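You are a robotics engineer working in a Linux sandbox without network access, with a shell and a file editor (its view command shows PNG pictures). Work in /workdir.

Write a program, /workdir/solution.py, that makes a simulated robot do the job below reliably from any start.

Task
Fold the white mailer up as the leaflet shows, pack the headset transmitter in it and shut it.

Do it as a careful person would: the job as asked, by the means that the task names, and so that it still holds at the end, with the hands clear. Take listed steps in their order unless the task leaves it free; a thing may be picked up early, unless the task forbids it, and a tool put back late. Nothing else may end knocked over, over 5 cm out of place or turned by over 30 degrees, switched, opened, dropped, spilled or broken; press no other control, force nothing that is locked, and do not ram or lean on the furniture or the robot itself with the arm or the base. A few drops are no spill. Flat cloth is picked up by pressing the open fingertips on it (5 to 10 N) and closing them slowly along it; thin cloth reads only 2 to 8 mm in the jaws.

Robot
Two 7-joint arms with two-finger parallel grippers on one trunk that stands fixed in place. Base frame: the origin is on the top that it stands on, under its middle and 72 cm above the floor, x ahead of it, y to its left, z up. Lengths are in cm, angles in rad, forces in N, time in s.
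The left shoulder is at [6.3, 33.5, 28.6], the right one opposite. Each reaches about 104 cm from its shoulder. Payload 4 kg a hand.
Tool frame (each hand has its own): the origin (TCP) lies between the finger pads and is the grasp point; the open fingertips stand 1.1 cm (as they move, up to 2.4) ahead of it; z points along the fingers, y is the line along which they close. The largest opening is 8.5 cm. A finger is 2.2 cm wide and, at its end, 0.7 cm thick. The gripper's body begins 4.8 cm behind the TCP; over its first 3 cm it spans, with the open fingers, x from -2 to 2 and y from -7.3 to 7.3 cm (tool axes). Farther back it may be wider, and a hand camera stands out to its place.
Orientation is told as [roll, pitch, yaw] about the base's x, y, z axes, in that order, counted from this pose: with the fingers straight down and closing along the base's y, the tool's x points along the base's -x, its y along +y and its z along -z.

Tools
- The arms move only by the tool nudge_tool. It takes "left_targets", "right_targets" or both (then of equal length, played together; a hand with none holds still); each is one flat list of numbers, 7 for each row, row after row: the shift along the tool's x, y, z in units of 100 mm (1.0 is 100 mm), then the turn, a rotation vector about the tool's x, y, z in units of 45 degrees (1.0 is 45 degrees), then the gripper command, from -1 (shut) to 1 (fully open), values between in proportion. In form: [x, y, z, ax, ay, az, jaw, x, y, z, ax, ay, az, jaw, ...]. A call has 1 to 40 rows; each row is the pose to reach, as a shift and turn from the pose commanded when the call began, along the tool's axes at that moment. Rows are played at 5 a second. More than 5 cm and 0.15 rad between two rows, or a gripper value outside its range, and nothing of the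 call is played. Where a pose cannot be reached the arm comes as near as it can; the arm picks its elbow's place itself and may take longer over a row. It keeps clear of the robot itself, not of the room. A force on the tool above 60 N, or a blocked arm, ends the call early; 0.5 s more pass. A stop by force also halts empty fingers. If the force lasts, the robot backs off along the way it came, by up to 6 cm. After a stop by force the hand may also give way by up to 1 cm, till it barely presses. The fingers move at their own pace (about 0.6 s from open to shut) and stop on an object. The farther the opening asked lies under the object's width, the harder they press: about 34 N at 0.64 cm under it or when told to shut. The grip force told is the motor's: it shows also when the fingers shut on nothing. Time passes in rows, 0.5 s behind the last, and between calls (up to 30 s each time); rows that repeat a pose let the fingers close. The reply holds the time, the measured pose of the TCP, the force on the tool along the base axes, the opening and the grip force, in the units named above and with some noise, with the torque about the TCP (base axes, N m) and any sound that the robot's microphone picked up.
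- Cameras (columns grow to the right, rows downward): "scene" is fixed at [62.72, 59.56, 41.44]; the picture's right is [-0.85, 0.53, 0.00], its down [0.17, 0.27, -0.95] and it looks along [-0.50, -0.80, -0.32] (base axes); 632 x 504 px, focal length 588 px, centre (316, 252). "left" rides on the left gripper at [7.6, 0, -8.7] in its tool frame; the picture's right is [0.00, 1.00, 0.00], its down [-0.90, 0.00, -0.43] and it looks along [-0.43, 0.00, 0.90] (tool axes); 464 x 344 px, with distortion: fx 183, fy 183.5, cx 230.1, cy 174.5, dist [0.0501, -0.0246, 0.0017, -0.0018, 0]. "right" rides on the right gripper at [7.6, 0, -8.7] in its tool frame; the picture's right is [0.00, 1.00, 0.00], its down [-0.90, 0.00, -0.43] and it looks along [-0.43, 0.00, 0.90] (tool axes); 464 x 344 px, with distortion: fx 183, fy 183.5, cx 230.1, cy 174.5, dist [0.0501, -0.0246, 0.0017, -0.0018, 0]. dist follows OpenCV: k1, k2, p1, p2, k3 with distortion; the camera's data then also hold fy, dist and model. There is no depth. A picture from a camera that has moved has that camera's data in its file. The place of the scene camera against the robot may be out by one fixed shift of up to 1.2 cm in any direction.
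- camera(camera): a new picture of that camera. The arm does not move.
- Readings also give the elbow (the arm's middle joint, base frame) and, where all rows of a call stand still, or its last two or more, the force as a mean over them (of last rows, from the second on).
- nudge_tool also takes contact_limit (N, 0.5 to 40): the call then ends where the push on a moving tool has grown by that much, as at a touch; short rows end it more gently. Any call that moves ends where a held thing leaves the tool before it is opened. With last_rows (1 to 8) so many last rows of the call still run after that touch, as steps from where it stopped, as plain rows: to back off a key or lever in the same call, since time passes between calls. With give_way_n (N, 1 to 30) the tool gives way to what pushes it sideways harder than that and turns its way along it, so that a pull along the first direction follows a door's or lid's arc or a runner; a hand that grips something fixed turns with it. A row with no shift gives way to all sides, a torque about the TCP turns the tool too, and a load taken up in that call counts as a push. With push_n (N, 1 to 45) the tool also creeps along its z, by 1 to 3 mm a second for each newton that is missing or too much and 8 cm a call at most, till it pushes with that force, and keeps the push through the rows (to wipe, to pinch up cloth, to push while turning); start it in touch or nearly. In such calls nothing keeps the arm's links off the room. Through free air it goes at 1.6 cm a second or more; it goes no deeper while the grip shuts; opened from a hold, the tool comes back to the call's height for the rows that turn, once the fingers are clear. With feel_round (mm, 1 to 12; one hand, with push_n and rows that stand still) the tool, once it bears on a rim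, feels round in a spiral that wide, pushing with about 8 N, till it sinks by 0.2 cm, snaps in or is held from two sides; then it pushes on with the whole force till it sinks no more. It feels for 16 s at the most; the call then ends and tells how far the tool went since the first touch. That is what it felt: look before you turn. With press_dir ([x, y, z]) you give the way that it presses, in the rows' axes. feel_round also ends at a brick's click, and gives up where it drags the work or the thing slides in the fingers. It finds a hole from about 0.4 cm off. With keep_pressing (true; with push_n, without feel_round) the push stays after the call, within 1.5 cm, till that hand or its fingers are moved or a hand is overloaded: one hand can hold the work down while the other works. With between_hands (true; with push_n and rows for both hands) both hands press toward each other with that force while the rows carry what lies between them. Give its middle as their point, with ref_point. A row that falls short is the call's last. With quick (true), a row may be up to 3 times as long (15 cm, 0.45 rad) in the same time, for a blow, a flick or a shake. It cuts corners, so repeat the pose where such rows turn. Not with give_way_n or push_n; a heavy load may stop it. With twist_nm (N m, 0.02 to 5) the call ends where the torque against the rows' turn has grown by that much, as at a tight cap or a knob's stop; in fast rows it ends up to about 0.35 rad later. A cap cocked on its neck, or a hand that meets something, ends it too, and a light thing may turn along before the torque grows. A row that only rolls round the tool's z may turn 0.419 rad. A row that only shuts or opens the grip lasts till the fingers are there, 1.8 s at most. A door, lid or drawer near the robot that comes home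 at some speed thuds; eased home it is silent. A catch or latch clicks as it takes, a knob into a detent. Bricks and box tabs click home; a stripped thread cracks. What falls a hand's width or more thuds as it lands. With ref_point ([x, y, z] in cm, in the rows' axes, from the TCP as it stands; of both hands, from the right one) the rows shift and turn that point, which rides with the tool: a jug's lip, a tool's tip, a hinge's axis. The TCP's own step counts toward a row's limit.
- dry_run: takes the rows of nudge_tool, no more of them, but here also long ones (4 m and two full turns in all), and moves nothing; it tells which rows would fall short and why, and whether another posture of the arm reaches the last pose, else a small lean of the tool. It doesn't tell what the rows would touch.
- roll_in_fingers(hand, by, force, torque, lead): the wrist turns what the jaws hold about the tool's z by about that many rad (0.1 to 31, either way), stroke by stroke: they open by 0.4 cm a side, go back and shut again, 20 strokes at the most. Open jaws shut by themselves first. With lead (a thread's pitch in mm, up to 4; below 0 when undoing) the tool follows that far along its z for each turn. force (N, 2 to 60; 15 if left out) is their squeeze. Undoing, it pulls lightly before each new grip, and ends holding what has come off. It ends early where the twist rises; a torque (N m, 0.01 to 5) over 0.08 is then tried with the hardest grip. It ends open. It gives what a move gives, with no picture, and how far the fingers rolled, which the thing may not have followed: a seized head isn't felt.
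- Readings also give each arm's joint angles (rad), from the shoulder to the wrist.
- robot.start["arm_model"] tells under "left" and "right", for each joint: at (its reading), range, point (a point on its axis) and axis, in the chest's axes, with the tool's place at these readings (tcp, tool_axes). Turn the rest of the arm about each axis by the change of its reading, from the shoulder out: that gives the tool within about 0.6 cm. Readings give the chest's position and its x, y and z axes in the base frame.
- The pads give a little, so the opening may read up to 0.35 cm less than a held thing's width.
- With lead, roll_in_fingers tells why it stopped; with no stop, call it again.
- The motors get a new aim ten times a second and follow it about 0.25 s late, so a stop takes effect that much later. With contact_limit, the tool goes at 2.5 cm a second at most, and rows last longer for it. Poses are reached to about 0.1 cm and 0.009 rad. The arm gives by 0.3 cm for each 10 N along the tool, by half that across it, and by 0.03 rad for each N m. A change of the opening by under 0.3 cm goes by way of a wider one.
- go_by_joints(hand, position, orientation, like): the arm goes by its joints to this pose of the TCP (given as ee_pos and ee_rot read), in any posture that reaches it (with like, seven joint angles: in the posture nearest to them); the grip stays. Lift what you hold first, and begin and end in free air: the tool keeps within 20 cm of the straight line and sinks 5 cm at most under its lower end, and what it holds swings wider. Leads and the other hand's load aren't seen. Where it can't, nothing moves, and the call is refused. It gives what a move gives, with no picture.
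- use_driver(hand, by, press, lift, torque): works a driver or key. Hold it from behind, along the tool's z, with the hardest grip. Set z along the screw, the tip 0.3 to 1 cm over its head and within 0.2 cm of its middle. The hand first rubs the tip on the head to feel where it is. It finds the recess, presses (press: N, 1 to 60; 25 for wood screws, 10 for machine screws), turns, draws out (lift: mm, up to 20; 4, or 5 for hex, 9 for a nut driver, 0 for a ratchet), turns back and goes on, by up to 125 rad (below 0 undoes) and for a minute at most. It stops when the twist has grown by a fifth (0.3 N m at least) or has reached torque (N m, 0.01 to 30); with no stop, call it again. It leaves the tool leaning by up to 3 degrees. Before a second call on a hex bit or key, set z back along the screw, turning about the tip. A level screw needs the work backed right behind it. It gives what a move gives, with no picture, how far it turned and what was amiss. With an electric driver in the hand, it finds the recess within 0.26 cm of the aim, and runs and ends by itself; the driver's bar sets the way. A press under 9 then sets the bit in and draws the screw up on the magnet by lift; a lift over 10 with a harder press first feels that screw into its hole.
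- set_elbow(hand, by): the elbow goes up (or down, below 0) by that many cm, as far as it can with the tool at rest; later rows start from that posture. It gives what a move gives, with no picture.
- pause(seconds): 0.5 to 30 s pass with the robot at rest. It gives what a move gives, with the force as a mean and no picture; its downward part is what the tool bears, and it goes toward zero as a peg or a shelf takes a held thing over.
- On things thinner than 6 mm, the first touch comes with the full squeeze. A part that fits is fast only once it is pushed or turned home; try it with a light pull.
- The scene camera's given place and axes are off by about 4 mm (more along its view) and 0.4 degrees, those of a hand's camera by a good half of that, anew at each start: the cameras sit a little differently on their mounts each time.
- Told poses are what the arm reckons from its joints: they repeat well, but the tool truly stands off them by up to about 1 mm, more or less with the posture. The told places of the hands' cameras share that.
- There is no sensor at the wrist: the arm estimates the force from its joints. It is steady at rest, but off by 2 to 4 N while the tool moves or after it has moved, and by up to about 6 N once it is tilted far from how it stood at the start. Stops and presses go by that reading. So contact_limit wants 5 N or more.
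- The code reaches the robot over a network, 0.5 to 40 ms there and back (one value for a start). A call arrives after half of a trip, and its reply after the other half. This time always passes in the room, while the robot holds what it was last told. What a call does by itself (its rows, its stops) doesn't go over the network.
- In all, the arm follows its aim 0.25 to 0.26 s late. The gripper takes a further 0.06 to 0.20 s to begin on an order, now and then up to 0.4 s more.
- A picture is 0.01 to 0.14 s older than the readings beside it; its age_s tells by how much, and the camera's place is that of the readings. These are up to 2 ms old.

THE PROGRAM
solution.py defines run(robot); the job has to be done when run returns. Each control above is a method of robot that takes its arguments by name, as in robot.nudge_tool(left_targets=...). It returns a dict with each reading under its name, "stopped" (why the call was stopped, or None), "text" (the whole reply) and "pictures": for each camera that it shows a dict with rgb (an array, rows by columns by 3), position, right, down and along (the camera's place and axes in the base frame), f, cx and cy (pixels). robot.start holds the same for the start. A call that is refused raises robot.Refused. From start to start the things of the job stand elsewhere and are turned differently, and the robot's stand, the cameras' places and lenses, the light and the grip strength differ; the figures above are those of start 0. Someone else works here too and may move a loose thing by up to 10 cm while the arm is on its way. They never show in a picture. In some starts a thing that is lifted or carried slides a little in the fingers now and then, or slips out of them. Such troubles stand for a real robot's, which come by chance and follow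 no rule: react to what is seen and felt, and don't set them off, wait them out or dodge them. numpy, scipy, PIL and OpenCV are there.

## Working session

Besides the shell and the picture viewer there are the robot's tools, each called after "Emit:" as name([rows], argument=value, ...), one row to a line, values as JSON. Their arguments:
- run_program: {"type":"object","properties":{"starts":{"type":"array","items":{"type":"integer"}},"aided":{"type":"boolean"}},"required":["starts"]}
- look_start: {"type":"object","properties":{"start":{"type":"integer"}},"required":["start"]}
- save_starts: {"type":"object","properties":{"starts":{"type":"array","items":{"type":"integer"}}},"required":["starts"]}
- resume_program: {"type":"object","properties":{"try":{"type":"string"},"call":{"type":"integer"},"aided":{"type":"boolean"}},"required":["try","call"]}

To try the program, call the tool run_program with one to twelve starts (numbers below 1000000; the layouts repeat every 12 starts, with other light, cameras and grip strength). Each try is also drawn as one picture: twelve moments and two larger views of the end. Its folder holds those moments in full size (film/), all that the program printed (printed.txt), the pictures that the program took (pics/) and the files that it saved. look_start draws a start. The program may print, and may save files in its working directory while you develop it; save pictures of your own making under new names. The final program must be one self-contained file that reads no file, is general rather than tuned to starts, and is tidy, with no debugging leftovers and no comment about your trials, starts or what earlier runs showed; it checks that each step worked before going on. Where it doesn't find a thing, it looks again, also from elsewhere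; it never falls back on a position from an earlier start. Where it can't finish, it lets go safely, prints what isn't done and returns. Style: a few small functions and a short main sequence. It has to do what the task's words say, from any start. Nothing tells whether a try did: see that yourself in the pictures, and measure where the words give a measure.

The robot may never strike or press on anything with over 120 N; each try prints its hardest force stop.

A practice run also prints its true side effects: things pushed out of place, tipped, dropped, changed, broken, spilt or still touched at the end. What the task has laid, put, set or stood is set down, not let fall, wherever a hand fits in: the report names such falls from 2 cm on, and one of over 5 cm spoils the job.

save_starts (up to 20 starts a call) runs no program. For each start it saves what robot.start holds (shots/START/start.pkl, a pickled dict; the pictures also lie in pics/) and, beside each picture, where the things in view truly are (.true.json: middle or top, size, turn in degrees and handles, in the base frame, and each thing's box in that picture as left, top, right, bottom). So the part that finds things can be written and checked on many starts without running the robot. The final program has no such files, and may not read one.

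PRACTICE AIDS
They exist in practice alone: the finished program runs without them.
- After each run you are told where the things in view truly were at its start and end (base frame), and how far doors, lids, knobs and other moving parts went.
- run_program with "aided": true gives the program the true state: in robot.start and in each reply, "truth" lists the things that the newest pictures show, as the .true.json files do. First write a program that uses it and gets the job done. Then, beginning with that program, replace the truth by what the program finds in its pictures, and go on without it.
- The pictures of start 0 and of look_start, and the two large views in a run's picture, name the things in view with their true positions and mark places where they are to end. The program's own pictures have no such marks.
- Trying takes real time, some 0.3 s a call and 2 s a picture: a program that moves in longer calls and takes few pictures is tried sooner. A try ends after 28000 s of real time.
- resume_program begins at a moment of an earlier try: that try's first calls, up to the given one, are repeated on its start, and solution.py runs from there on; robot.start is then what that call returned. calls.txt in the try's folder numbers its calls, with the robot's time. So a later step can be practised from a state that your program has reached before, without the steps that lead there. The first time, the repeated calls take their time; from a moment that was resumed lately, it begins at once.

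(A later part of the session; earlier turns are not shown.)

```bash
def fold_wing(a, side):
    """One hand holds the lid by its upper edge while the other sweeps a wing round its crease."""
    box, h, other = place_box(a), HAND[side], HAND[-side]

    def lid(z):
        return tip_pose(box(-5.25, -side * (1.5 + .36 * (z - 14.3)), z), box.tool(90 * side, 0, -20 * side), 4.)

    def finger(u, v, z=11.5):
        return tip_pose(box(u, side * v, z), box.tool(0, 30, 20 * side))

    def push(angle):
        out, inward = np.interp(angle, (50, 100), (3.4, 3.)) * polar(angle) + 1.15 * polar(angle - 90)
        return finger(inward - 5.25, 7.1 + out)
    ahead = tip_pose(box(4, -side * 9, 22), box.tool(45 * side, 0, -15 * side), 4.)
    a.move(h, finger(2, 16, 15))
    pinch(a, other, ahead, lid(22), lid(14.3), thick=CARD)
    a.shift(other, (0, 0, -.3))
    a.move(h, finger(-8.5, 14.5), finger(-8.5, 10.5))
    a.move(h, *map(push, (*range(0, 121, 20), 135, 145, 154)), step=1.2)
    expect(a.lag(h) < .6, 'a wing is stuck')
    a.call('pause', seconds=4)
    a.move(h, *map(push, (140, 110, 80, 55)), finger(2, 15, 13), step=1.5)
    let_go(a, other, 8.)
    a.move(other, ahead)
    park_left(a)


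def hold_rim(a, box):
    """Press the right hand's two fingertips on the outer edge of the side wall, clear of the lid's way."""
    poses = [tip_pose(box(0, -8.8, z), box.tool(-90, 0, -18), 6.) for z in (12, 6.4, RIM - 1)]
    a.move('right', *poses[:2])
    a.move('right', poses[2], step=.5, still=1)
    expect(.4 < a.lag('right') < 1.2, 'the fingers did not come to bear on the rim')


def crease_tuck(a):
    """Pinch the tuck flap and bend it forward, and the lid back out of the way of the packing."""
    box = place_box(a)
    hold_rim(a, box)

    def tuck(lid, angle, r=1.6, gap=0.):
        u, z = on_tuck(lid, angle, r)
        return tip_pose(box(u, 3 + .18 * (r - 1.6), z), box.tool(-90, lid + angle, 10), gap)
    ahead = tip_pose(box(4, 10, 23), box.tool(-45, 0, 10), 4.)
    pinch(a, 'left', ahead, tuck(0, 0, 6.5, 4.), tuck(0, 0, gap=4.), thick=CARD)
    a.move('left', *(tuck(-50 * k, 110 * k) for k in np.arange(1, 9) / 8), step=1.)
    expect(a.gap('left') > .15, 'the tuck flap slipped out')
    a.call('pause', seconds=3)
    a.move('left', tuck(-40, 90), tuck(-28, 63), step=1.5)
    let_go(a, 'left')
    park_left(a)
    a.shift('right', (0, 0, 8))


def close_lid(a, box):
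    """Bring the lid down with the rear finger while the front one steers the tuck flap in behind the front wall."""
    def on_lid(lid, s):
        return LID_HINGE + s * polar(90 - lid) + CARD / 2 * polar(180 - lid)

    def hand(rear, lean, gap):
        return tip_pose(box(rear[0], 2, rear[1]), box.tool(-90, lean, 15), gap, x=-1.1, y=gap / 2)

    def straddle(lid, front):
        along, off = np.array([polar(90 - lid), polar(180 - lid)]) @ (front - on_lid(lid, 0))
        rear = on_lid(lid, along - np.sqrt(5.3 ** 2 - off ** 2))
        return hand(rear, np.degrees(np.arctan2(rear[1] - front[1], front[0] - rear[0])), 5.3)

    def steer(lid, tuck, r=3.3):
        return straddle(lid, on_tuck(lid, tuck, r) + CARD / 2 * polar(180 - lid - tuck))
    a.move('left', tip_pose(box(6, 10, 24), box.tool(-45, 15, 10), 8.), hand((-3, 23), 12, 8.),
           hand((-10.8, 22), 12, 8.), hand((-10.8, 13.4), 10, 8.))
    a.move('left', *(hand(on_lid(lid, s), lean, 8.) for lid, s, lean in
                     ((-15, 8.6, 10), (0, 8.3, 10), (20, 7.5, 8), (40, 7, 0), (50, 7, -5), (57, 7, -8))), step=1.)
    a.move('left', *(hand(on_lid(57, 7), -8, gap) for gap in np.linspace(7.55, 5.3, 6)), still=1)
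    a.move('left', steer(57, 62), steer(57, 76), steer(57, 90), steer(57, 108), steer(64, 108), steer(70, 106, 2.8), step=.5)
    for lid, front in ((75, (4.8, 5.9)), (82, (5.2, 5.8)), (88, (5.3, 5.7)), (95, (5.3, 5.4))):
        expect(a.lag('left') < .6, 'the lid is stuck')
        a.move('left', straddle(lid, front), step=.4)
    a.call('pause', seconds=6)
    a.shift('left', (0, 0, 1.5), step=.5)
    a.shift('left', (0, 0, 8))


def shut(a):
    box = place_box(a)
    hold_rim(a, box)
    close_lid(a, box)
    park_left(a)
    a.shift('right', (0, 0, 10))
    a.travel('right', tip_pose(box(-3, 0, 14), box.tool(180), 8.5))
    expect(shows(a.picture(), white, FRONT, box) > .4, 'the lid did not stay down')


# ---------------------------------------------------------------- the transmitter

def clearance(a, p, R):
    """Room that the right hand has to the wall, the table, the leaflet, its own stand, the mast and its shoulder."""
    c, shoulder = p + BALLS[:, :3] @ R.T, SHOULDER['right']
    stand = np.linalg.norm(c[:, :2] - shoulder[:2], axis=1) - np.where(c[:, 2] > 20, 7, 5)
    room = np.min([c[:, 1] - a.wall, c[:, 2], c[:, 0] + 12, stand, np.linalg.norm(c[:, :2], axis=1) - 7.5], 0) - BALLS[:, 3]
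    return min(room.min(), np.linalg.norm(c[-1] - shoulder) - 23.6)


def grasp_pose(thing, lean, tilt, up=0., gap=3.5):
    """Pose of the hand with its fingers on the transmitter's long sides, or that much higher."""
    R = thing.tool(0, lean, tilt)
    z = max(1.3, .35 + 1.1 * abs(R[2, 0]) + 3.1 * abs(R[2, 1]))
    return (*tip_pose(thing(-.5 * np.tan(np.radians(lean)), 0, z + up), R, 4.8)[:2], gap)


def best_grasp(a, thing):
    """The most upright grasp that leaves the hand room, as (heading, lean, tilt)."""
    def merit(grasp):
        spin, lean, tilt = grasp
        p, R, _ = grasp_pose(Frame(thing.x, thing.y, thing.yaw + spin), lean, tilt)
        awkward = abs((spin + 90) % 180 - 90) / 30 + abs(tilt) / 12 + lean / 25
        twist = abs(posture('right', p, R)[6])
        return min(clearance(a, p, R), 2.5) - awkward - twist / 20 - 9 * (twist > 2.6)
    spins = [way + skew for way in (0, 180) for skew in (-20, -10, 0, 10, 20)]
    spin, lean, tilt = max(itertools.product(spins, range(0, 46, 5), (-12, -6, 0, 6, 12)), key=merit)
    return spin, lean, tilt


def find_transmitter(a):
    """Look over the table from one place after another."""
    for x, y, z, heading, lean in ((22, -24, 20, 0, 10), (18, -13, 24, 25, 35), (26, -8, 26, -20, 25), (26, 16, 26, 0, 20)):
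        view = Frame(x, y, heading)
        a.travel('right', tip_pose(view(0, 0, z), view.tool(0, lean), 8.5))
        thing, quality = match(a.picture(), black, TRANSMITTER, Frame(a.edge - 22, y - 2, 0), (21, 22, 90))
        if quality > .65:
            return thing
    raise Trouble('the transmitter was not found')


def pick_up(a, thing):
    """Look at the transmitter from close by and grip it; gives the grasp's lean and tilt."""
    for _ in range(3):
        spin, lean, tilt = best_grasp(a, thing)
        p, R, _ = grasp_pose(Frame(thing.x, thing.y, thing.yaw + spin), lean, tilt, 11)
        a.travel('right', (p + [1, 2, 0], R, 7.5))
        seen, quality = match(a.picture(), black, TRANSMITTER, thing, (11, 11, 90))
        expect(quality > .6, 'the transmitter is no longer there')
        twist = (seen.yaw - thing.yaw + 90) % 180 - 90
        moved, thing = seen.away(thing), Frame(seen.x, seen.y, thing.yaw + twist)
        if moved < 1.5 and abs(twist) < 6:
            break
    grasp = Frame(thing.x, thing.y, thing.yaw + spin)
    a.move('right', *(grasp_pose(grasp, lean, tilt, up, 7.5) for up in (5, 2)))
    a.move('right', grasp_pose(grasp, lean, tilt, 0, 7.5), step=.7)
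    expect(a.lag('right') < .4, 'the fingers came down on something')
    a.shift('right', (0, 0, 0), gap=3.5, still=4)
    expect(4.3 < a.gap('right') < 5.9, 'the fingers missed the transmitter')
    return lean, tilt


def set_down(a, at, lean, tilt, floor, gap):
    a.move('right', grasp_pose(at, lean, tilt, floor + 1), step=1.5, carrying=True)
    a.move('right', grasp_pose(at, lean, tilt, floor - .1), step=.4, still=1, carrying=True)
    a.shift('right', (0, 0, 0), gap=gap, still=3)
    a.shift('right', (0, 0, 5))


def packed(a, box):
    return match(a.picture(), black, TRANSMITTER, Frame(box.x, box.y, box.yaw + 90), (2.5, 3, 30))[1] > .5


def pack(a):
    """Lay the transmitter lengthwise in the box; it is first moved into the open if it cannot be gripped upright."""
    box = place_box(a)
    if packed(a, box):
        return
    lean, tilt = pick_up(a, find_transmitter(a))
    if lean > 10 or tilt:
        spot = Frame(box.x - 2, box.y - 17.5, 0)
        a.shift('right', (0, 0, 1.5), carrying=True)
        set_down(a, spot, lean, tilt, 0, 7.5)
        lean, tilt = pick_up(a, spot)
        expect(lean <= 10 and not tilt, 'the transmitter cannot be gripped upright')

    def over(u, v):
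        return Frame(*box(u, v, 0)[:2], box.yaw + 90)
    a.shift('right', (0, 0, 1.5), carrying=True)
    a.move('right', *(grasp_pose(over(u, v), lean, 0, up) for u, v, up in
                      ((0, -16, 1.5), (2, -14, 6.3), (2, 0, 6.3), (.4, 0, 5))), carrying=True)
    set_down(a, over(.4, 0), lean, 0, CARD, 5.4)
    a.move('right', grasp_pose(over(3, 0), lean, 0, 9, 5.4), grasp_pose(over(4, 0), lean, 0, 15, 5.4))
    expect(packed(a, find_mailer(a, BOX)), 'the transmitter is not in the box')


# ---------------------------------------------------------------- the job

STEPS = (('find the table', survey),
         ('lay out the blank', lay_out),
         ('crease the back wall', crease_back),
         ('raise the front wall', raise_front),
         ('raise the back wall', raise_back),
         ('fold the right side', fold_side, -1),
         ('fold the left side', fold_side, 1),
         ('fold the left wing', fold_wing, 1),
         ('fold the right wing', fold_wing, -1),
         ('crease the tuck flap', crease_tuck),
         ('pack the transmitter', pack),
         ('shut the lid', shut))


def back_off(a):
    """Set down what is carried, let go and bring both hands up out of the work."""
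    for h in ('left', 'right'):
        try:
            if a.aim[h][2] == 3.5 and a.gap(h) > 4.2:
                p, R, gap = a.aim[h]
                a.call('nudge_tool', contact_limit=6, **{h + '_targets': [
                    float(v) for z in np.linspace(0, p[2] - 3, 12) for v in (*R.T @ [0, 0, -z / 10], 0, 0, 0, gap / 4.25 - 1)]})
                a.aim[h] = (*a.pose(h), gap)
            let_go(a, h)
            a.shift(h, (0, 0, max(0, 26 - a.aim[h][0][2])))
            if h == 'left':
                park_left(a)
        except (Trouble, a.robot.Refused) as trouble:
            print(f'The {h} hand could not back off: {trouble}')


def attempt(a, what, step, *args):
    for _ in range(3):
        try:
            step(a, *args)
            return True
        except (Trouble, a.robot.Refused) as trouble:
            print(f'Could not {what}: {trouble}')
            back_off(a)
    return False


def run(robot):
    a = Bench(robot)
    for k, step in enumerate(STEPS):
        if not attempt(a, *step):
            print('Not done: ' + ', '.join(what for what, *_ in STEPS[k:]) + '.')
            return
    print('The mailer is folded, packed and shut.')
E
cat > dev/dbg2.py <<'E'


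# ---------------- development only ----------------
import pickle, os, sys, time
np.set_printoptions(precision=2, suppress=True, linewidth=200)
_PREV = {}; _N = [0]
def log(*a):
    with open('log.txt', 'a') as f: print(*a, file=f)
_print = print
def print(*a, **k):
    _print(*a, **k)
    if not k: log('PRINT', *a)
def things(a): return {t['name'].replace('white mailer', '').strip(): t for t in a.now.get('truth') or []}
def ang(a, n): return things(a).get(n, {}).get('now', np.nan)
def changes(a):
    out = []
    for n, t in things(a).items():
        if 'now' in t: out.append('%s=%.0f' % (''.join(w[0] for w in n.split()).upper() if ' ' in n else n, t['now']))
        elif n == '': out.append('M=%s/%.0f/%s' % (str(t['centre']).replace(' ', ''), t['yaw'], t['tilt']))
        elif 'trans' in n: out.append('T=%s/%.0f/%s' % (str(t['centre']).replace(' ', ''), t['yaw'], t['tilt']))
    new = []
    for o in sorted(out):
        o = o.replace('=-0', '=0'); k = o.split('=')[0]
        if _PREV.get(k, k + '=0') != o: new.append(o)
        _PREV[k] = o
    return ' '.join(new)
def where():
    f, names = sys._getframe(2), []
    while f:
        if f.f_code.co_name not in ('move', 'shift', 'call', '_move', 'attempt', '_attempt', 'run', '_match', '<genexpr>') and f.f_code.co_filename == where.__code__.co_filename: names.append('%s:%d' % (f.f_code.co_name, f.f_lineno))
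        f = f.f_back
    return names[0] if names else ''
_call0 = Bench.call
def _call(self, name, **args):
    _N[0] += 1
    try: r = _call0(self, name, **args)
    except self.robot.Refused as e:
        log('   ! refused', name, str(e)[:250]); raise
    if r.get('stopped'): log('   ! stop', str(r['stopped'])[:110])
    for l in r['text'].split('\n'):
        if 'out of reach' in l or 'heard' in l: log('   !', l[:220])
    if name in ('pause', 'go_by_joints'): log('[%d]' % _N[0], name, '|', changes(self))
    return r
Bench.call = _call
_move0 = Bench.move
def _move(self, h, *p, **k):
    w = where()
    try: _move0(self, h, *p, **k)
    finally:
        if SNAP and w.split(':')[0] in SNAP: self.picture('scene')
        q = self.now[h + '_joint angles']; c = changes(self); lag = self.pose(h)[0] - self.aim[h][0]
        if c or np.abs(lag).max() > .25 or q[3] > 2.48 or VERBOSE:
            log('[%d]' % _N[0], w, h[0], 'lag%s F%.0f g%.2f q4=%.2f' % (lag, np.linalg.norm(self.now[h + '_contact_force']), self.gap(h), q[3]), '|', c)
Bench.move = _move
PIV = {'': (0, 0), 'front wall': (5.25, 0), 'back wall': (-5.25, 0), 'left outer wall': (0, -8.3), 'right outer wall': (0, 8.3)}
def true_frame(a):
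    T = things(a); A = []; B = []
    for n, p in PIV.items():
        if n in T: A.append(p); B.append(T[n].get('pivot', T[n]['centre'])[:2])
    yaws = []
    for n, t in T.items():
        if n in ('front wall', 'back wall', 'lid'):
            ax = np.array(t['axis']) * (1 if n != 'front wall' else -1); yaws.append(np.degrees(np.arctan2(-ax[0], ax[1])))
        if n in ('left outer wall', 'right outer wall'):
            ax = np.array(t['axis']) * (1 if n[0] == 'r' else -1); yaws.append(np.degrees(np.arctan2(ax[1], ax[0])))
    if '' in T: yaws.append((T['']['yaw'] + 90) % 360 - 180)
    if not A or not yaws: return None
    yaw = float(np.mean(yaws)); c = np.mean(np.array(B) - np.array(A) @ turn('z', yaw)[:2, :2].T, 0)
    return Frame(c[0], c[1], yaw)
_A = []
_match0 = match
def match(picture, tone, shape, guess, spans):
    f, q = _match0(picture, tone, shape, guess, spans)
    name = [k for k, v in globals().items() if v is shape][0]; a = _A[0]; t = None
    if name == 'TRANSMITTER':
        t = things(a).get('headset transmitter'); t = t and Frame(*t['centre'][:2], t['yaw'])
    elif 'TABLE' not in name: t = true_frame(a)
    log('[%d]' % _N[0], 'see', name, '%.2f %.2f %.1f q=%.2f' % (f.x, f.y, f.yaw, q), 'err %.2f %.2f %.1f' % (f.x - t.x, f.y - t.y, (f.yaw - t.yaw + 90) % 180 - 90) if t else '', '|', changes(a))
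    return f, q
_shows0 = shows
def shows(picture, tone, shape, at):
    q = _shows0(picture, tone, shape, at); log('   shows', [k for k, v in globals().items() if v is shape][0], '%.2f' % q); return q
def mark(a, k):
    d = {n: v for n, v in a.__dict__.items() if n not in ('robot', 'now')}
    d['box'] = a.box and (a.box.x, a.box.y, a.box.yaw)
    pickle.dump((_N[0], d, {n: v for n, v in a.now.items() if n != 'pictures'}), open('mark%d.pkl' % k, 'wb'))
    log('=== mark', k, STEPS[k][0] if k < len(STEPS) else 'end', 'call', _N[0], 't', a.now['time'], 'shift', a.camera_shift, time.strftime('%H:%M:%S'))
def run(robot):
    first = 0
    if RESUME:
        a = Bench.__new__(Bench); first = RESUME[1]
        _N[0], d, now = pickle.load(open('/workdir/runs/%s/mark%d.pkl' % RESUME, 'rb'))
        a.__dict__.update(d, robot=robot, now={**now, **robot.start}); a.box = Frame(*a.box)
    else: a = Bench(robot)
    _A[:] = [a]
    for k in range(first, STOP):
        mark(a, k)
        if not attempt(a, *STEPS[k]):
            print('GAVE UP'); break
        a.picture('scene'); log('   done |', changes(a))
    else: mark(a, STOP)
E
cat > dev/mk2.sh <<'E'
#!/bin/bash
# usage: mk2.sh STOP [RESUME_RUN MARK] ; env SNAP="f1 f2" VERBOSE=1
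cd /workdir
{ cat dev/main.py dev/dbg2.py; echo "STOP = $1"; if [ -n "$2" ]; then echo "RESUME = ('$2', $3)"; else echo "RESUME = None"; fi; echo "SNAP = '$SNAP'.split()"; echo "VERBOSE = ${VERBOSE:-0}"; } > solution.py
python3 -c "import ast;ast.parse(open('solution.py').read())"
E
chmod +x dev/mk2.sh
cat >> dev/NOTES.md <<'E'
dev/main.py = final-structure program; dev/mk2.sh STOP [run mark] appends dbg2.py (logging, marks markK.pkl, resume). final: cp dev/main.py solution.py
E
cat > dev/fake.py <<'E'
"""kinematic dry run: wrist distance, hand-hand clearance, row limits"""
import sys, pickle
exec(open('/workdir/dev/main.py').read())
edge=float(sys.argv[1]); T=Frame(*map(float,sys.argv[2:5])) if len(sys.argv)>2 else Frame(23.2,-35.9,133)
st=pickle.load(open('/workdir/shots/0/start.pkl','rb'))
class R:
    start=st; Refused=KeyError
rec={}; TIME=[0]
FINE=np.r_[BALLS,[[0,0,0,1.3],[0,2.8,-3,2],[0,-2.8,-3,2],[0,0,-7,3.8],[0,0,-13,4.6],[0,0,-24,4.6]]]
def where():
    f=sys._getframe(2)
    while f.f_code.co_name in('move','shift','travel','press','pinch','let_go','park_left'): f=f.f_back
    return '%s:%d'%(f.f_code.co_name,f.f_lineno)
def move(s,h,*poses,step=3.,still=0,carrying=False):
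    path=s.path(h,poses+poses[-1:]*still,step); TIME[0]+=len(path)/5+.5; w=(cur,where(),h)
    o='left' if h=='right' else 'right'; po,Ro,_=s.aim[o]; co=po+FINE[:,:3]@Ro.T
    for p,Q,g in path:
        c=p+FINE[:,:3]@Q.T
        hh=(np.linalg.norm(c[:,None]-co[None],axis=2)-FINE[:,3][:,None]-FINE[:,3][None]).min()
        mast=min(min(np.linalg.norm(c[i]-[-.2*z,0,z])-1.8-FINE[i,3] for z in range(0,80,3)) for i in range(len(c)))
        v=np.array([np.linalg.norm(p-31*Q[:,2]-SHOULDER[h]),hh,mast,3.05-abs(posture(h,p,Q)[6]),(c[:,1]-FINE[:,3]).min()+47.5])
        rec[w]=np.minimum(rec.get(w,v),v)
    s.aim[h]=path[-1]
Bench.move=move
def call(s,n,**k):
    TIME[0]+=k.get('seconds',3 if n=='go_by_joints' else 0); s.clicks+=1
    if n=='go_by_joints': print('   swing',cur,k['hand'],np.round(k['position'],1),np.round(k['like'],1)); s.now[k['hand']+'_joint angles']=k['like']
    return {'stopped':None}
Bench.call=call; Bench.picture=lambda s,c=None:None
Bench.pose=lambda s,h,p0=Bench.pose:(s.aim[h][:2] if hasattr(s,'aim') else p0(s,h))
expect=lambda *a:None; shows=lambda *a:0
P=[0]
def packed(a,b): return False
def match(p,t,shape,guess,spans):
    if shape is TABLE_CORNER: return Frame(edge,-47.5,0),1
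    if shape is TRANSMITTER: return (T if spans[0]>20 else guess),1
    if shape is BLANK and a.box.x==edge-12: return Frame(17.4,-9.5,5),1
    return Frame(a.box.x,a.box.y,-1 if shape is BLANK else a.box.yaw),1
a=Bench(R)
for k,s in enumerate(STEPS):
    cur=k; s[1](a,*s[2:]); print(k,s[0],round(TIME[0]))
np.set_printoptions(precision=1,suppress=True)
print('wrist hands mast q7 wall')
for w,v in rec.items():
    if (v<[26,1.5,3,.5,2]).any(): print(w,v)
E
python3 dev/fake.py 31.7; python3 dev/fake.py 26.7 -.4 -22.9 37 | sed -n '/wrist/,$p'
```

```text
   swing 0 left [38.4 31.  19. ] [-0.1  0.4  0.   2.   0.   0.9  0.1]
0 find the table 4
   swing 1 right [27.8  9.9 18.1] [1.1 0.4 0.  2.  0.  0.9 2. ]
1 lay out the blank 39
2 crease the back wall 70
3 raise the front wall 96
4 raise the back wall 129
   swing 5 right [29.8  9.9 18.1] [ 1.1  0.4  0.   2.   0.   0.9 -1.1]
5 fold the right side 217
6 fold the left side 292
7 fold the left wing 327
8 fold the right wing 355
9 crease the tuck flap 380
10 pack the transmitter 419
   swing 11 right [21.   5.  15.1] [1.2 0.4 0.  2.  0.  0.9 1.9]
11 shut the lid 458
wrist hands mast q7 wall
(1, 'find_mailer:289', 'right') [33.9  9.5 16.7  0.2 -0.2]
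(5, 'roll_flap:458', 'right') [45.   1.5 25.8  2.1 41.9]
(6, 'fold_ear:427', 'left') [31.   0.1 27.7  2.7 56.6]
(6, 'fold_ear:430', 'left') [31.   0.8 29.   2.7 57.7]
(6, 'roll_flap:458', 'left') [32.2 -0.3 30.1  2.5 56.3]
(6, 'seat_tabs:465', 'left') [32.2  1.1 30.6  2.5 57.8]
(6, 'seat_tabs:467', 'left') [32.2  1.1 30.6  2.5 57.8]
(6, 'seat_tabs:468', 'left') [31.9  1.1 30.4  2.5 57.8]
(6, 'seat_tabs:471', 'left') [32.   1.1 30.5  2.5 57.8]
(6, 'seat_tabs:472', 'left') [32.2  1.1 30.6  2.5 57.8]
(6, 'seat_tabs:476', 'left') [32.6  1.3 30.3  2.5 57.6]
(9, 'crease_tuck:567', 'left') [32.7  1.4 15.8  2.1 46.9]
(11, 'close_lid:591', 'left') [29.4  1.5 15.   2.2 45.7]
(11, 'close_lid:593', 'left') [28.9  0.1 15.7  2.2 45.7]
(11, 'close_lid:595', 'left') [28.2  1.1 21.1  2.3 45.7]
(11, 'close_lid:596', 'left') [29.9  1.4 21.4  2.2 45.9]
(11, 'close_lid:599', 'left') [27.1  0.3 20.2  2.2 45.9]
(11, 'close_lid:601', 'left') [27.2  0.4 20.3  2.3 45.9]
(11, 'close_lid:602', 'left') [28.7  0.4 20.9  2.3 45.9]
wrist hands mast q7 wall
(1, 'find_mailer:289', 'right') [33.9 11.  12.4  0.2 -0.2]
(4, 'raise_back:398', 'left') [24.9  6.2 31.6  2.9 69.6]
(4, 'raise_back:408', 'left') [25.2 16.3 32.   2.9 69.6]
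(5, 'fold_side:491', 'left') [24.  14.9 24.8  3.  59.8]
(5, 'roll_flap:458', 'right') [42.9  1.5 21.3  2.  42.5]
(5, 'fold_side:501', 'left') [24.6  5.2 26.   2.8 60.8]
(6, 'fold_ear:427', 'left') [26.5  0.1 24.   2.6 57.3]
(6, 'fold_ear:430', 'left') [26.5  0.8 25.3  2.6 58.3]
(6, 'roll_flap:458', 'left') [28.1 -0.3 26.5  2.4 57. ]
(6, 'seat_tabs:465', 'left') [28.   1.1 27.   2.5 58.4]
(6, 'seat_tabs:467', 'left') [28.   1.1 27.   2.5 58.4]
(6, 'seat_tabs:468', 'left') [27.8  1.1 26.7  2.5 58.4]
(6, 'seat_tabs:471', 'left') [27.8  1.1 26.8  2.5 58.4]
(6, 'seat_tabs:472', 'left') [28.   1.1 27.   2.5 58.4]
(6, 'seat_tabs:476', 'left') [28.7  1.3 26.7  2.4 58.2]
(8, 'fold_wing:537', 'left') [25.8 12.5 15.4  2.3 47.6]
(8, 'fold_wing:538', 'left') [25.7 12.5 15.4  2.4 47.7]
(8, 'fold_wing:544', 'left') [25.7 12.4 15.4  2.3 47.7]
(9, 'crease_tuck:567', 'left') [32.3  1.4 15.2  2.2 46.9]
(10, 'pick_up:669', 'right') [25.2 32.9 11.   2.1 21.3]
(10, 'pick_up:670', 'right') [25.2 35.3 11.8  2.1 21.3]
(10, 'pick_up:672', 'right') [25.3 35.3 11.8  2.1 21.3]
(10, 'pack:696', 'right') [25.2 35.4 11.8  2.5 21.3]
(10, 'set_down:678', 'right') [26.  18.  11.4  2.5 21.6]
(11, 'close_lid:591', 'left') [28.9  1.5 14.3  2.2 45.7]
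(11, 'close_lid:593', 'left') [28.4  0.1 15.   2.2 45.7]
(11, 'close_lid:595', 'left') [27.7  1.1 20.3  2.3 45.7]
(11, 'close_lid:596', 'left') [29.4  1.4 20.6  2.2 45.9]
(11, 'close_lid:599', 'left') [26.6  0.3 19.4  2.2 45.9]
(11, 'close_lid:601', 'left') [26.7  0.4 19.5  2.3 45.9]
(11, 'close_lid:602', 'left') [28.2  0.4 20.2  2.3 45.9]
```

```bash
cd /workdir && ls && ls dev && wc -l dev/main.py && sed -n 1,330p dev/main.py
```

```text
dev
pics
runs
shots
solution.py
start0
bak
base.py
cam.py
dbg.py
dbg2.py
e1.py
e2.py
e3.py
e4.py
e5.py
e6.py
e7.py
e8.py
e9.py
fake.py
kin.py
last.sh
lib.py
main.py
mk.sh
mk2.sh
mont.py
p1.py
p2.py
p3.py
post.py
vis.py
x1.py
x2.py
x3.py
x4.py
761 dev/main.py
"""Fold the white mailer as its leaflet shows, pack the headset transmitter in it and shut it.

The flat blank is slid to the table's edge, where a finger can get under its flaps. One hand holds the
card while the other folds; each crease is bent far past square, since it springs back.
Places on the mailer are (u, v, z): u toward its front wall, v along it, z up from the table, in cm.
Angles are in degrees. A pose is (position of the TCP, tool axes, opening).
"""
import itertools
import re

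import cv2
import numpy as np
from scipy.spatial.transform import Rotation as Rot

DOWN = np.diag([-1., 1., -1.])
HAND = {1: 'left', -1: 'right'}
SHOULDER = {'left': np.array([6.3, 33.5, 28.6]), 'right': np.array([6.3, -33.5, 28.6])}
WRIST = 31.
# Balls (x, y, z, radius) that cover the finger links, the cameras and the wrist, in the tool's frame.
BALLS = np.array([[0, 5.5, -6.5, 2], [0, -5.5, -6.5, 2], [7.6, 0, -8.7, 3], [-3.5, 0, -10, 2.5],
                  [-4, 0, -19, 4.6], [0, 0, -WRIST, 6]])

CARD = .3
RIM = 5.38
LID_HINGE = np.array([-5.25, 5.2])


class Trouble(Exception):
    """A step did not go as it should."""


def expect(ok, trouble):
    if not ok:
        raise Trouble(trouble)


# ---------------------------------------------------------------- geometry

def turn(axis, degrees):
    return Rot.from_euler(axis, degrees, degrees=True).as_matrix()


def polar(degrees):
    return np.array([np.cos(np.radians(degrees)), np.sin(np.radians(degrees))])


class Frame:
    """Place and heading of a thing on the table; calling it turns (u, v, z) into base coordinates."""

    def __init__(self, x, y, yaw):
        self.x, self.y, self.yaw = x, y, yaw

    def __call__(self, *p):
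        return np.array([self.x, self.y, 0.]) + turn('z', self.yaw) @ np.array(p, float)

    def away(self, other):
        return np.hypot(self.x - other.x, self.y - other.y)

    def tool(self, camera, forward=0., left=0.):
        """Axes of a hand with its camera toward that bearing and its wrist leaning toward +u and +v."""
        return turn('z', self.yaw) @ turn('y', forward) @ turn('x', -left) @ turn('z', camera + 180) @ DOWN


def finger_reach(gap):
    """How far the fingertips stand ahead of the TCP at this opening."""
    return np.sqrt(5.75 ** 2 - (gap / 2 - .57) ** 2) - 3.32


def tip_pose(p, R, gap=0., x=0., y=0.):
    """Pose that puts the point (x, y) of the fingertips' plane at p."""
    return p - R @ np.array([x, y, finger_reach(gap)]), R, gap


def resting(p, R, gap=0.):
    """Pose that puts the lowest edge or corner of the fingertips at p."""
    x, y = -np.sign(R[2, :2].round(3))
    return tip_pose(p, R, gap, 1.1 * x, (.7 + gap / 2) * y)


def behind(angle, r):
    """Point of a flap's outer face, r from its crease, as (outward, up)."""
    return r * polar(angle) + CARD / 2 * polar(angle - 90) + [0, CARD / 2]


def on_tuck(lid, tuck, r):
    """Point of the tuck flap, r from its crease, as (u, z)."""
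    return LID_HINGE + 10 * polar(90 - lid) + r * polar(90 - lid - tuck)


def posture(h, p, R):
    """Joint angles near those with which the arm reaches this pose with its elbow up."""
    x, y, _ = p - WRIST * R[:, 2] - SHOULDER[h]
    azimuth = np.arctan2(y, x)
    return [azimuth, .4, 0., 2., 0., .9, (np.arctan2(R[1, 0], R[0, 0]) - azimuth + np.pi) % (2 * np.pi) - np.pi]


# ---------------------------------------------------------------- the robot

class Bench:
    """The robot, with what it has found out about the table and the mailer."""

    def __init__(self, robot):
        self.robot, self.now, self.clicks = robot, dict(robot.start), 0
        self.aim = {h: (*self.pose(h), min(self.gap(h), 8.5)) for h in SHOULDER}
        self.camera_shift = np.zeros(3)
        self.box = self.edge = self.wall = None

    def call(self, name, **args):
        reply = getattr(self.robot, name)(**args)
        self.now.update(reply)
        self.clicks += 'click' in reply['text']
        return reply

    def pose(self, h):
        return np.array(self.now[h + '_ee_pos']), Rot.from_euler('xyz', self.now[h + '_ee_rot']).as_matrix() @ DOWN

    def gap(self, h):
        return self.now[h + '_finger_gap']

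    def lag(self, h):
        """How far the hand is held back from its aim; the arm gives 1 cm for about 25 N."""
        return np.linalg.norm(self.pose(h)[0] - self.aim[h][0])

    def path(self, h, poses, step):
        (p, R, _), path = self.aim[h], []
        for q, Q, gap in poses:
            spin = Rot.from_matrix(R.T @ Q).as_rotvec()
            n = max(1, int(np.ceil(max(np.linalg.norm(q - p) / step, np.linalg.norm(spin) / .14) - 1e-6)))
            path += [(p + (q - p) * k, R @ Rot.from_rotvec(spin * k).as_matrix(), gap) for k in np.arange(1, n + 1) / n]
            p, R = q, Q
        return path

    def move(self, h, *poses, step=3., still=0, carrying=False):
        """Go through the poses, step cm a row, and stay for some rows."""
        path = self.path(h, poses + poses[-1:] * still, step)
        while path:
            part, path, (p, R, _) = path[:40], path[40:], self.aim[h]
            rows = [[*R.T @ (q - p) / 10, *Rot.from_matrix(R.T @ Q).as_rotvec() * 4 / np.pi, gap / 4.25 - 1] for q, Q, gap in part]
            reply = self.call('nudge_tool', **{h + '_targets': np.ravel(rows).tolist()})
            why, self.aim[h] = reply['stopped'] or '', part[-1]
            if why or 'out of reach' in reply['text']:
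                short, self.aim[h] = self.lag(h), (*self.pose(h), part[-1][2])
                if 'left the tool' in why and not carrying:
                    path = self.path(h, part[int(re.search(r'row (\d+)', why).group(1)) - 1:] + path, step)
                else:
                    expect(not why and short < 1, why or f'the {h} hand cannot reach')

    def shift(self, h, by, gap=None, **how):
        p, R, now = self.aim[h]
        self.move(h, (p + by, R, now if gap is None else gap), **how)

    def travel(self, h, pose):
        """Go to a pose through free air, by the joints if the hand has to turn far."""
        p, R, _ = pose
        like = posture(h, p, R)
        if abs(like[6] - posture(h, *self.aim[h][:2])[6]) > 1.9 or abs(self.now[h + '_joint angles'][6] - like[6]) > 2.4:
            reply = self.call('go_by_joints', hand=h, position=p.tolist(), like=like,
                              orientation=Rot.from_matrix(R @ DOWN).as_euler('xyz').tolist())
            self.aim[h] = (*(self.pose(h) if reply['stopped'] else (p, R)), self.aim[h][2])
            expect(not reply['stopped'], reply['stopped'])
        self.move(h, pose, still=1)

    def picture(self, camera='right'):
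        picture = dict(self.call('camera', camera=camera)['pictures'][camera])
        if camera == 'right':
            picture['position'] = picture['position'] + self.pose('right')[1] @ self.camera_shift
        return picture


def press(a, h, spot, R, gap, depth):
    """Hold the card down with the fingertips."""
    a.move(h, resting(spot + [0, 0, 8], R, gap), resting(spot + [0, 0, 1], R, gap))
    a.move(h, resting(spot - [0, 0, depth], R, gap), step=.5)
    expect(.3 < a.lag(h) < depth + .5, 'the fingers did not come to bear on the card')


def pinch(a, h, *way, thick):
    """Go along the way with open fingers and shut them at its end, on card of about this thickness."""
    a.move(h, *way, still=1)
    a.move(h, (way[-1][0] + way[-1][1][:, 2] * (finger_reach(way[-1][2]) - finger_reach(0)), way[-1][1], 0.), still=4)
    expect(abs(a.gap(h) - thick) < .18, 'the fingers did not close on the card')


def let_go(a, h, by=6.):
    """Open the fingers a little and draw them back."""
    p, R, _ = a.aim[h]
    gap = min(max(a.gap(h) + 1., 3.5), 8.5)
    a.move(h, (p, R, gap), still=2)
    a.move(h, (p - by * R[:, 2], R, gap))


def park_left(a):
    a.travel('left', tip_pose(np.array([38., 31., 18.]), Frame(0, 0, 0).tool(0, 20), a.aim['left'][2]))


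# ---------------------------------------------------------------- seeing

def outline(z, *lines, foot=None, flips=((1, 1), (1, -1))):
    """Points (u, v, z, foot) along an edge, each with the direction that leads off the thing, to the lines' right."""
    rows = []
    for line, flip in itertools.product(lines, flips):
        for p, q in zip(np.array(line[:-1]), np.array(line[1:])):
            n, way = int(np.linalg.norm(q - p) / .8) + 1, (q - p) / np.linalg.norm(q - p)
            rows += [(*(p + (q - p) * k) * flip, z, z if foot is None else foot, way[1] * flip[0], -way[0] * flip[1])
                     for k in (np.arange(n) + .5) / n]
    return np.array(rows)


FOUR = ((1, 1), (1, -1), (-1, 1), (-1, -1))
FLAPS = outline(CARD, [(5.3, 8.6), (5.3, 13.4)], [(4.9, 14.2), (4.65, 18.85), (3.8, 18.85)], [(1.7, 18.85), (0, 18.85)],
                [(3.8, 7.9), (3.8, 7.45), (1.65, 7.45), (1.65, 7.9), (3.8, 7.9)], flips=FOUR)
WINGS = outline(CARD, [(-11.5, 9.1), (-12.8, 10.1), (-15, 11.35), (-17.3, 11.35)])
BLANK = np.r_[FLAPS, WINGS, outline(CARD, [(10.2, 1.2), (10.2, 8)]),
              outline(CARD, [(10.05, 8), (10.05, 10.3), (8.55, 12.8), (5.5, 12.8)], flips=FOUR)]
FRONT = outline(5.15, [(5.4, 1.2), (5.4, 8.2)], foot=.1)
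BOX = np.r_[FRONT, outline(5.25, [(5.3, 8.42), (-2.5, 8.42)], foot=.1),
            outline(5.15, [(5.1, 1.2), (5.1, 7.2)], [(5.4, 7.2), (5.4, 1.2)])]
HALF_BOX = np.r_[FLAPS[FLAPS[:, 1] > 0], BOX[BOX[:, 1] < 0]]
TRANSMITTER = outline(2.4, [(4.25, 0), (4.25, 2.4), (0, 2.4)], foot=.1, flips=FOUR)
TABLE_FRONT = outline(0, [(0, 0), (0, 30)], flips=FOUR[:1])
TABLE_CORNER = np.r_[TABLE_FRONT, outline(0, [(-14, 0), (0, 0)], flips=FOUR[:1])]


def white(picture):
    blue = picture['rgb'][..., 2].astype(np.float32)
    return blue / np.percentile(blue, 92)


def wood(picture):
    rgb = cv2.GaussianBlur(picture['rgb'].astype(np.float32), (0, 0), .8)
    return 2 * (rgb[..., 0] - rgb[..., 2]) / np.percentile(rgb[..., 0], 85)


def black(picture):
    """Darkness, with light print wiped off and a hand's own fingers left out."""
    red = cv2.morphologyEx(picture['rgb'][..., 0].astype(np.float32), cv2.MORPH_OPEN, np.ones((7, 7)))
    shade = -np.minimum(red / np.percentile(red, 85), .65)
    if picture.get('dist') is not None:
        shade[int(picture['cy']) + 22:] = np.nan
    return shade


def sample(picture, shade, points):
    """Values of a map of the picture at these places of the room; NaN where they are out of view."""
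    axes = np.array([picture[name] for name in ('right', 'down', 'along')])
    x, y, depth = np.moveaxis((points - picture['position']) @ axes.T, -1, 0)
    x, y = x / np.maximum(depth, 1), y / np.maximum(depth, 1)
    k1, k2, p1, p2, k3 = np.zeros(5) if picture.get('dist') is None else picture['dist']
    r = np.minimum(x * x + y * y, 3)
    bulge = 1 + r * (k1 + r * (k2 + r * k3))
    column = picture['cx'] + picture['f'] * (x * bulge + 2 * p1 * x * y + p2 * (r + 2 * x * x))
    row = picture['cy'] + picture.get('fy', picture['f']) * (y * bulge + 2 * p2 * x * y + p1 * (r + 2 * y * y))
    return cv2.remap(np.float32(shade), np.float32(column), np.float32(row), cv2.INTER_LINEAR, borderValue=np.nan)


def fit(picture, shade, shape, places, width=.25):
    """For each place (x, y, yaw), how clearly the shade drops across the shape's edge: 1 at best."""
    x, y, yaw = np.transpose(places)[..., None]
    u, v, top, foot, du, dv = shape.T
    spin = np.exp(1j * np.radians(yaw))
    at, off = x + 1j * y + spin * (u + 1j * v), spin * (du + 1j * dv)
    z = np.where(((complex(*picture['position'][:2]) - at) / off).real > 0, foot, top)
    inside, outside = (sample(picture, shade, np.stack([p.real, p.imag, z], -1)) for p in (at - width * off, at + width * off))
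    return np.nan_to_num(np.clip((inside - outside) / .35, -1, 1)).mean(1)


def match(picture, tone, shape, guess, spans):
    """Frame within the spans (cm, cm, degrees) of the guess at which the shape fits best, and how well it fits."""
    shade, best, spans = tone(picture), np.array([guess.x, guess.y, guess.yaw]), np.array(spans, float)
    unit = np.array([1, 1, 60 / np.abs(shape[:, :2]).max()])
    for step, width in ((1, .9), (.4, .45), (.15, .2), (.04, .13)):
        if step < max(spans[0] / 2, .2):
            counts = np.ceil(spans / step / unit)
            places = best + step * unit * np.array(list(itertools.product(*(np.arange(-n, n + 1) for n in counts))))
            parts = np.array_split(places, len(places) // 4000 + 1)
            best = places[np.argmax(np.concatenate([fit(picture, shade, shape, part, width) for part in parts]))]
            spans = np.minimum(spans, 1.6 * step * unit)
    return Frame(*best), fit(picture, shade, shape, [best])[0]


def shows(picture, tone, shape, at):
    return fit(picture, tone(picture), shape, [(at.x, at.y, at.yaw)], .35)[0]


def find_mailer(a, shape, camera=0):
    """Look down on the mailer, again from higher up if it is not found and from above it if it has moved."""
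    height = 17
    for _ in range(4):
        a.travel('right', tip_pose(a.box(polar(camera)[0], 0, height), a.box.tool(camera), 8.5))
        box, quality = match(a.picture(), white, shape, a.box, (13, 16, 45))
        if quality < .4:
            height += 6
            continue
        moved, a.box, height = box.away(a.box), box, 17
        if moved < 4:
            return box
    raise Trouble('the mailer was not found')


def survey(a):
    """Find the table's front edge, and its right end, behind which a wall may stand."""
    base = Frame(0, 0, 0)
    corner, quality = match(a.picture(), wood, TABLE_CORNER, Frame(30, -45, 0), (12, 12, 3))
    park_left(a)
    if quality < .6:
        a.travel('right', tip_pose(np.array([32., -26., 22.]), base.tool(0), 8.5))
        corner, quality = match(a.picture(), wood, TABLE_CORNER, Frame(30, -45, 0), (15, 20, 3))
    expect(quality > .5, "the table's corner was not found")
    a.edge, a.wall, a.box = corner.x, corner.y, Frame(corner.x - 12, 0, 0)


def true_up_camera(a):
    """Look at the blank from two opposite sides: half of the difference is the error of the camera's mount."""
    views = []
    for camera in (0, 180):
        find_mailer(a, BLANK, camera)
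        views.append(match(a.picture(), white, FLAPS, a.box, (.5, .5, 1))[0](0, 0, 0))
    error = (views[1] - views[0]) / 2
    expect(np.linalg.norm(error) < .8, 'the blank was moved')
    a.camera_shift = a.camera_shift - a.pose('right')[1].T @ error
    a.box = Frame(*(views[1] - error)[:2], a.box.yaw)


# ---------------------------------------------------------------- folding the walls

def slide_to_edge(a, shape, camera, slack=1.25, yaw=0.):
    """Slide the card till its flaps overhang the table; it follows the pressed fingertips about half way."""
    for _ in range(12):
        box = find_mailer(a, shape, camera)
        miss, spin = np.array([a.edge - 2.5 - box.x, 10.5 - box.y, 0]), yaw - box.yaw
```

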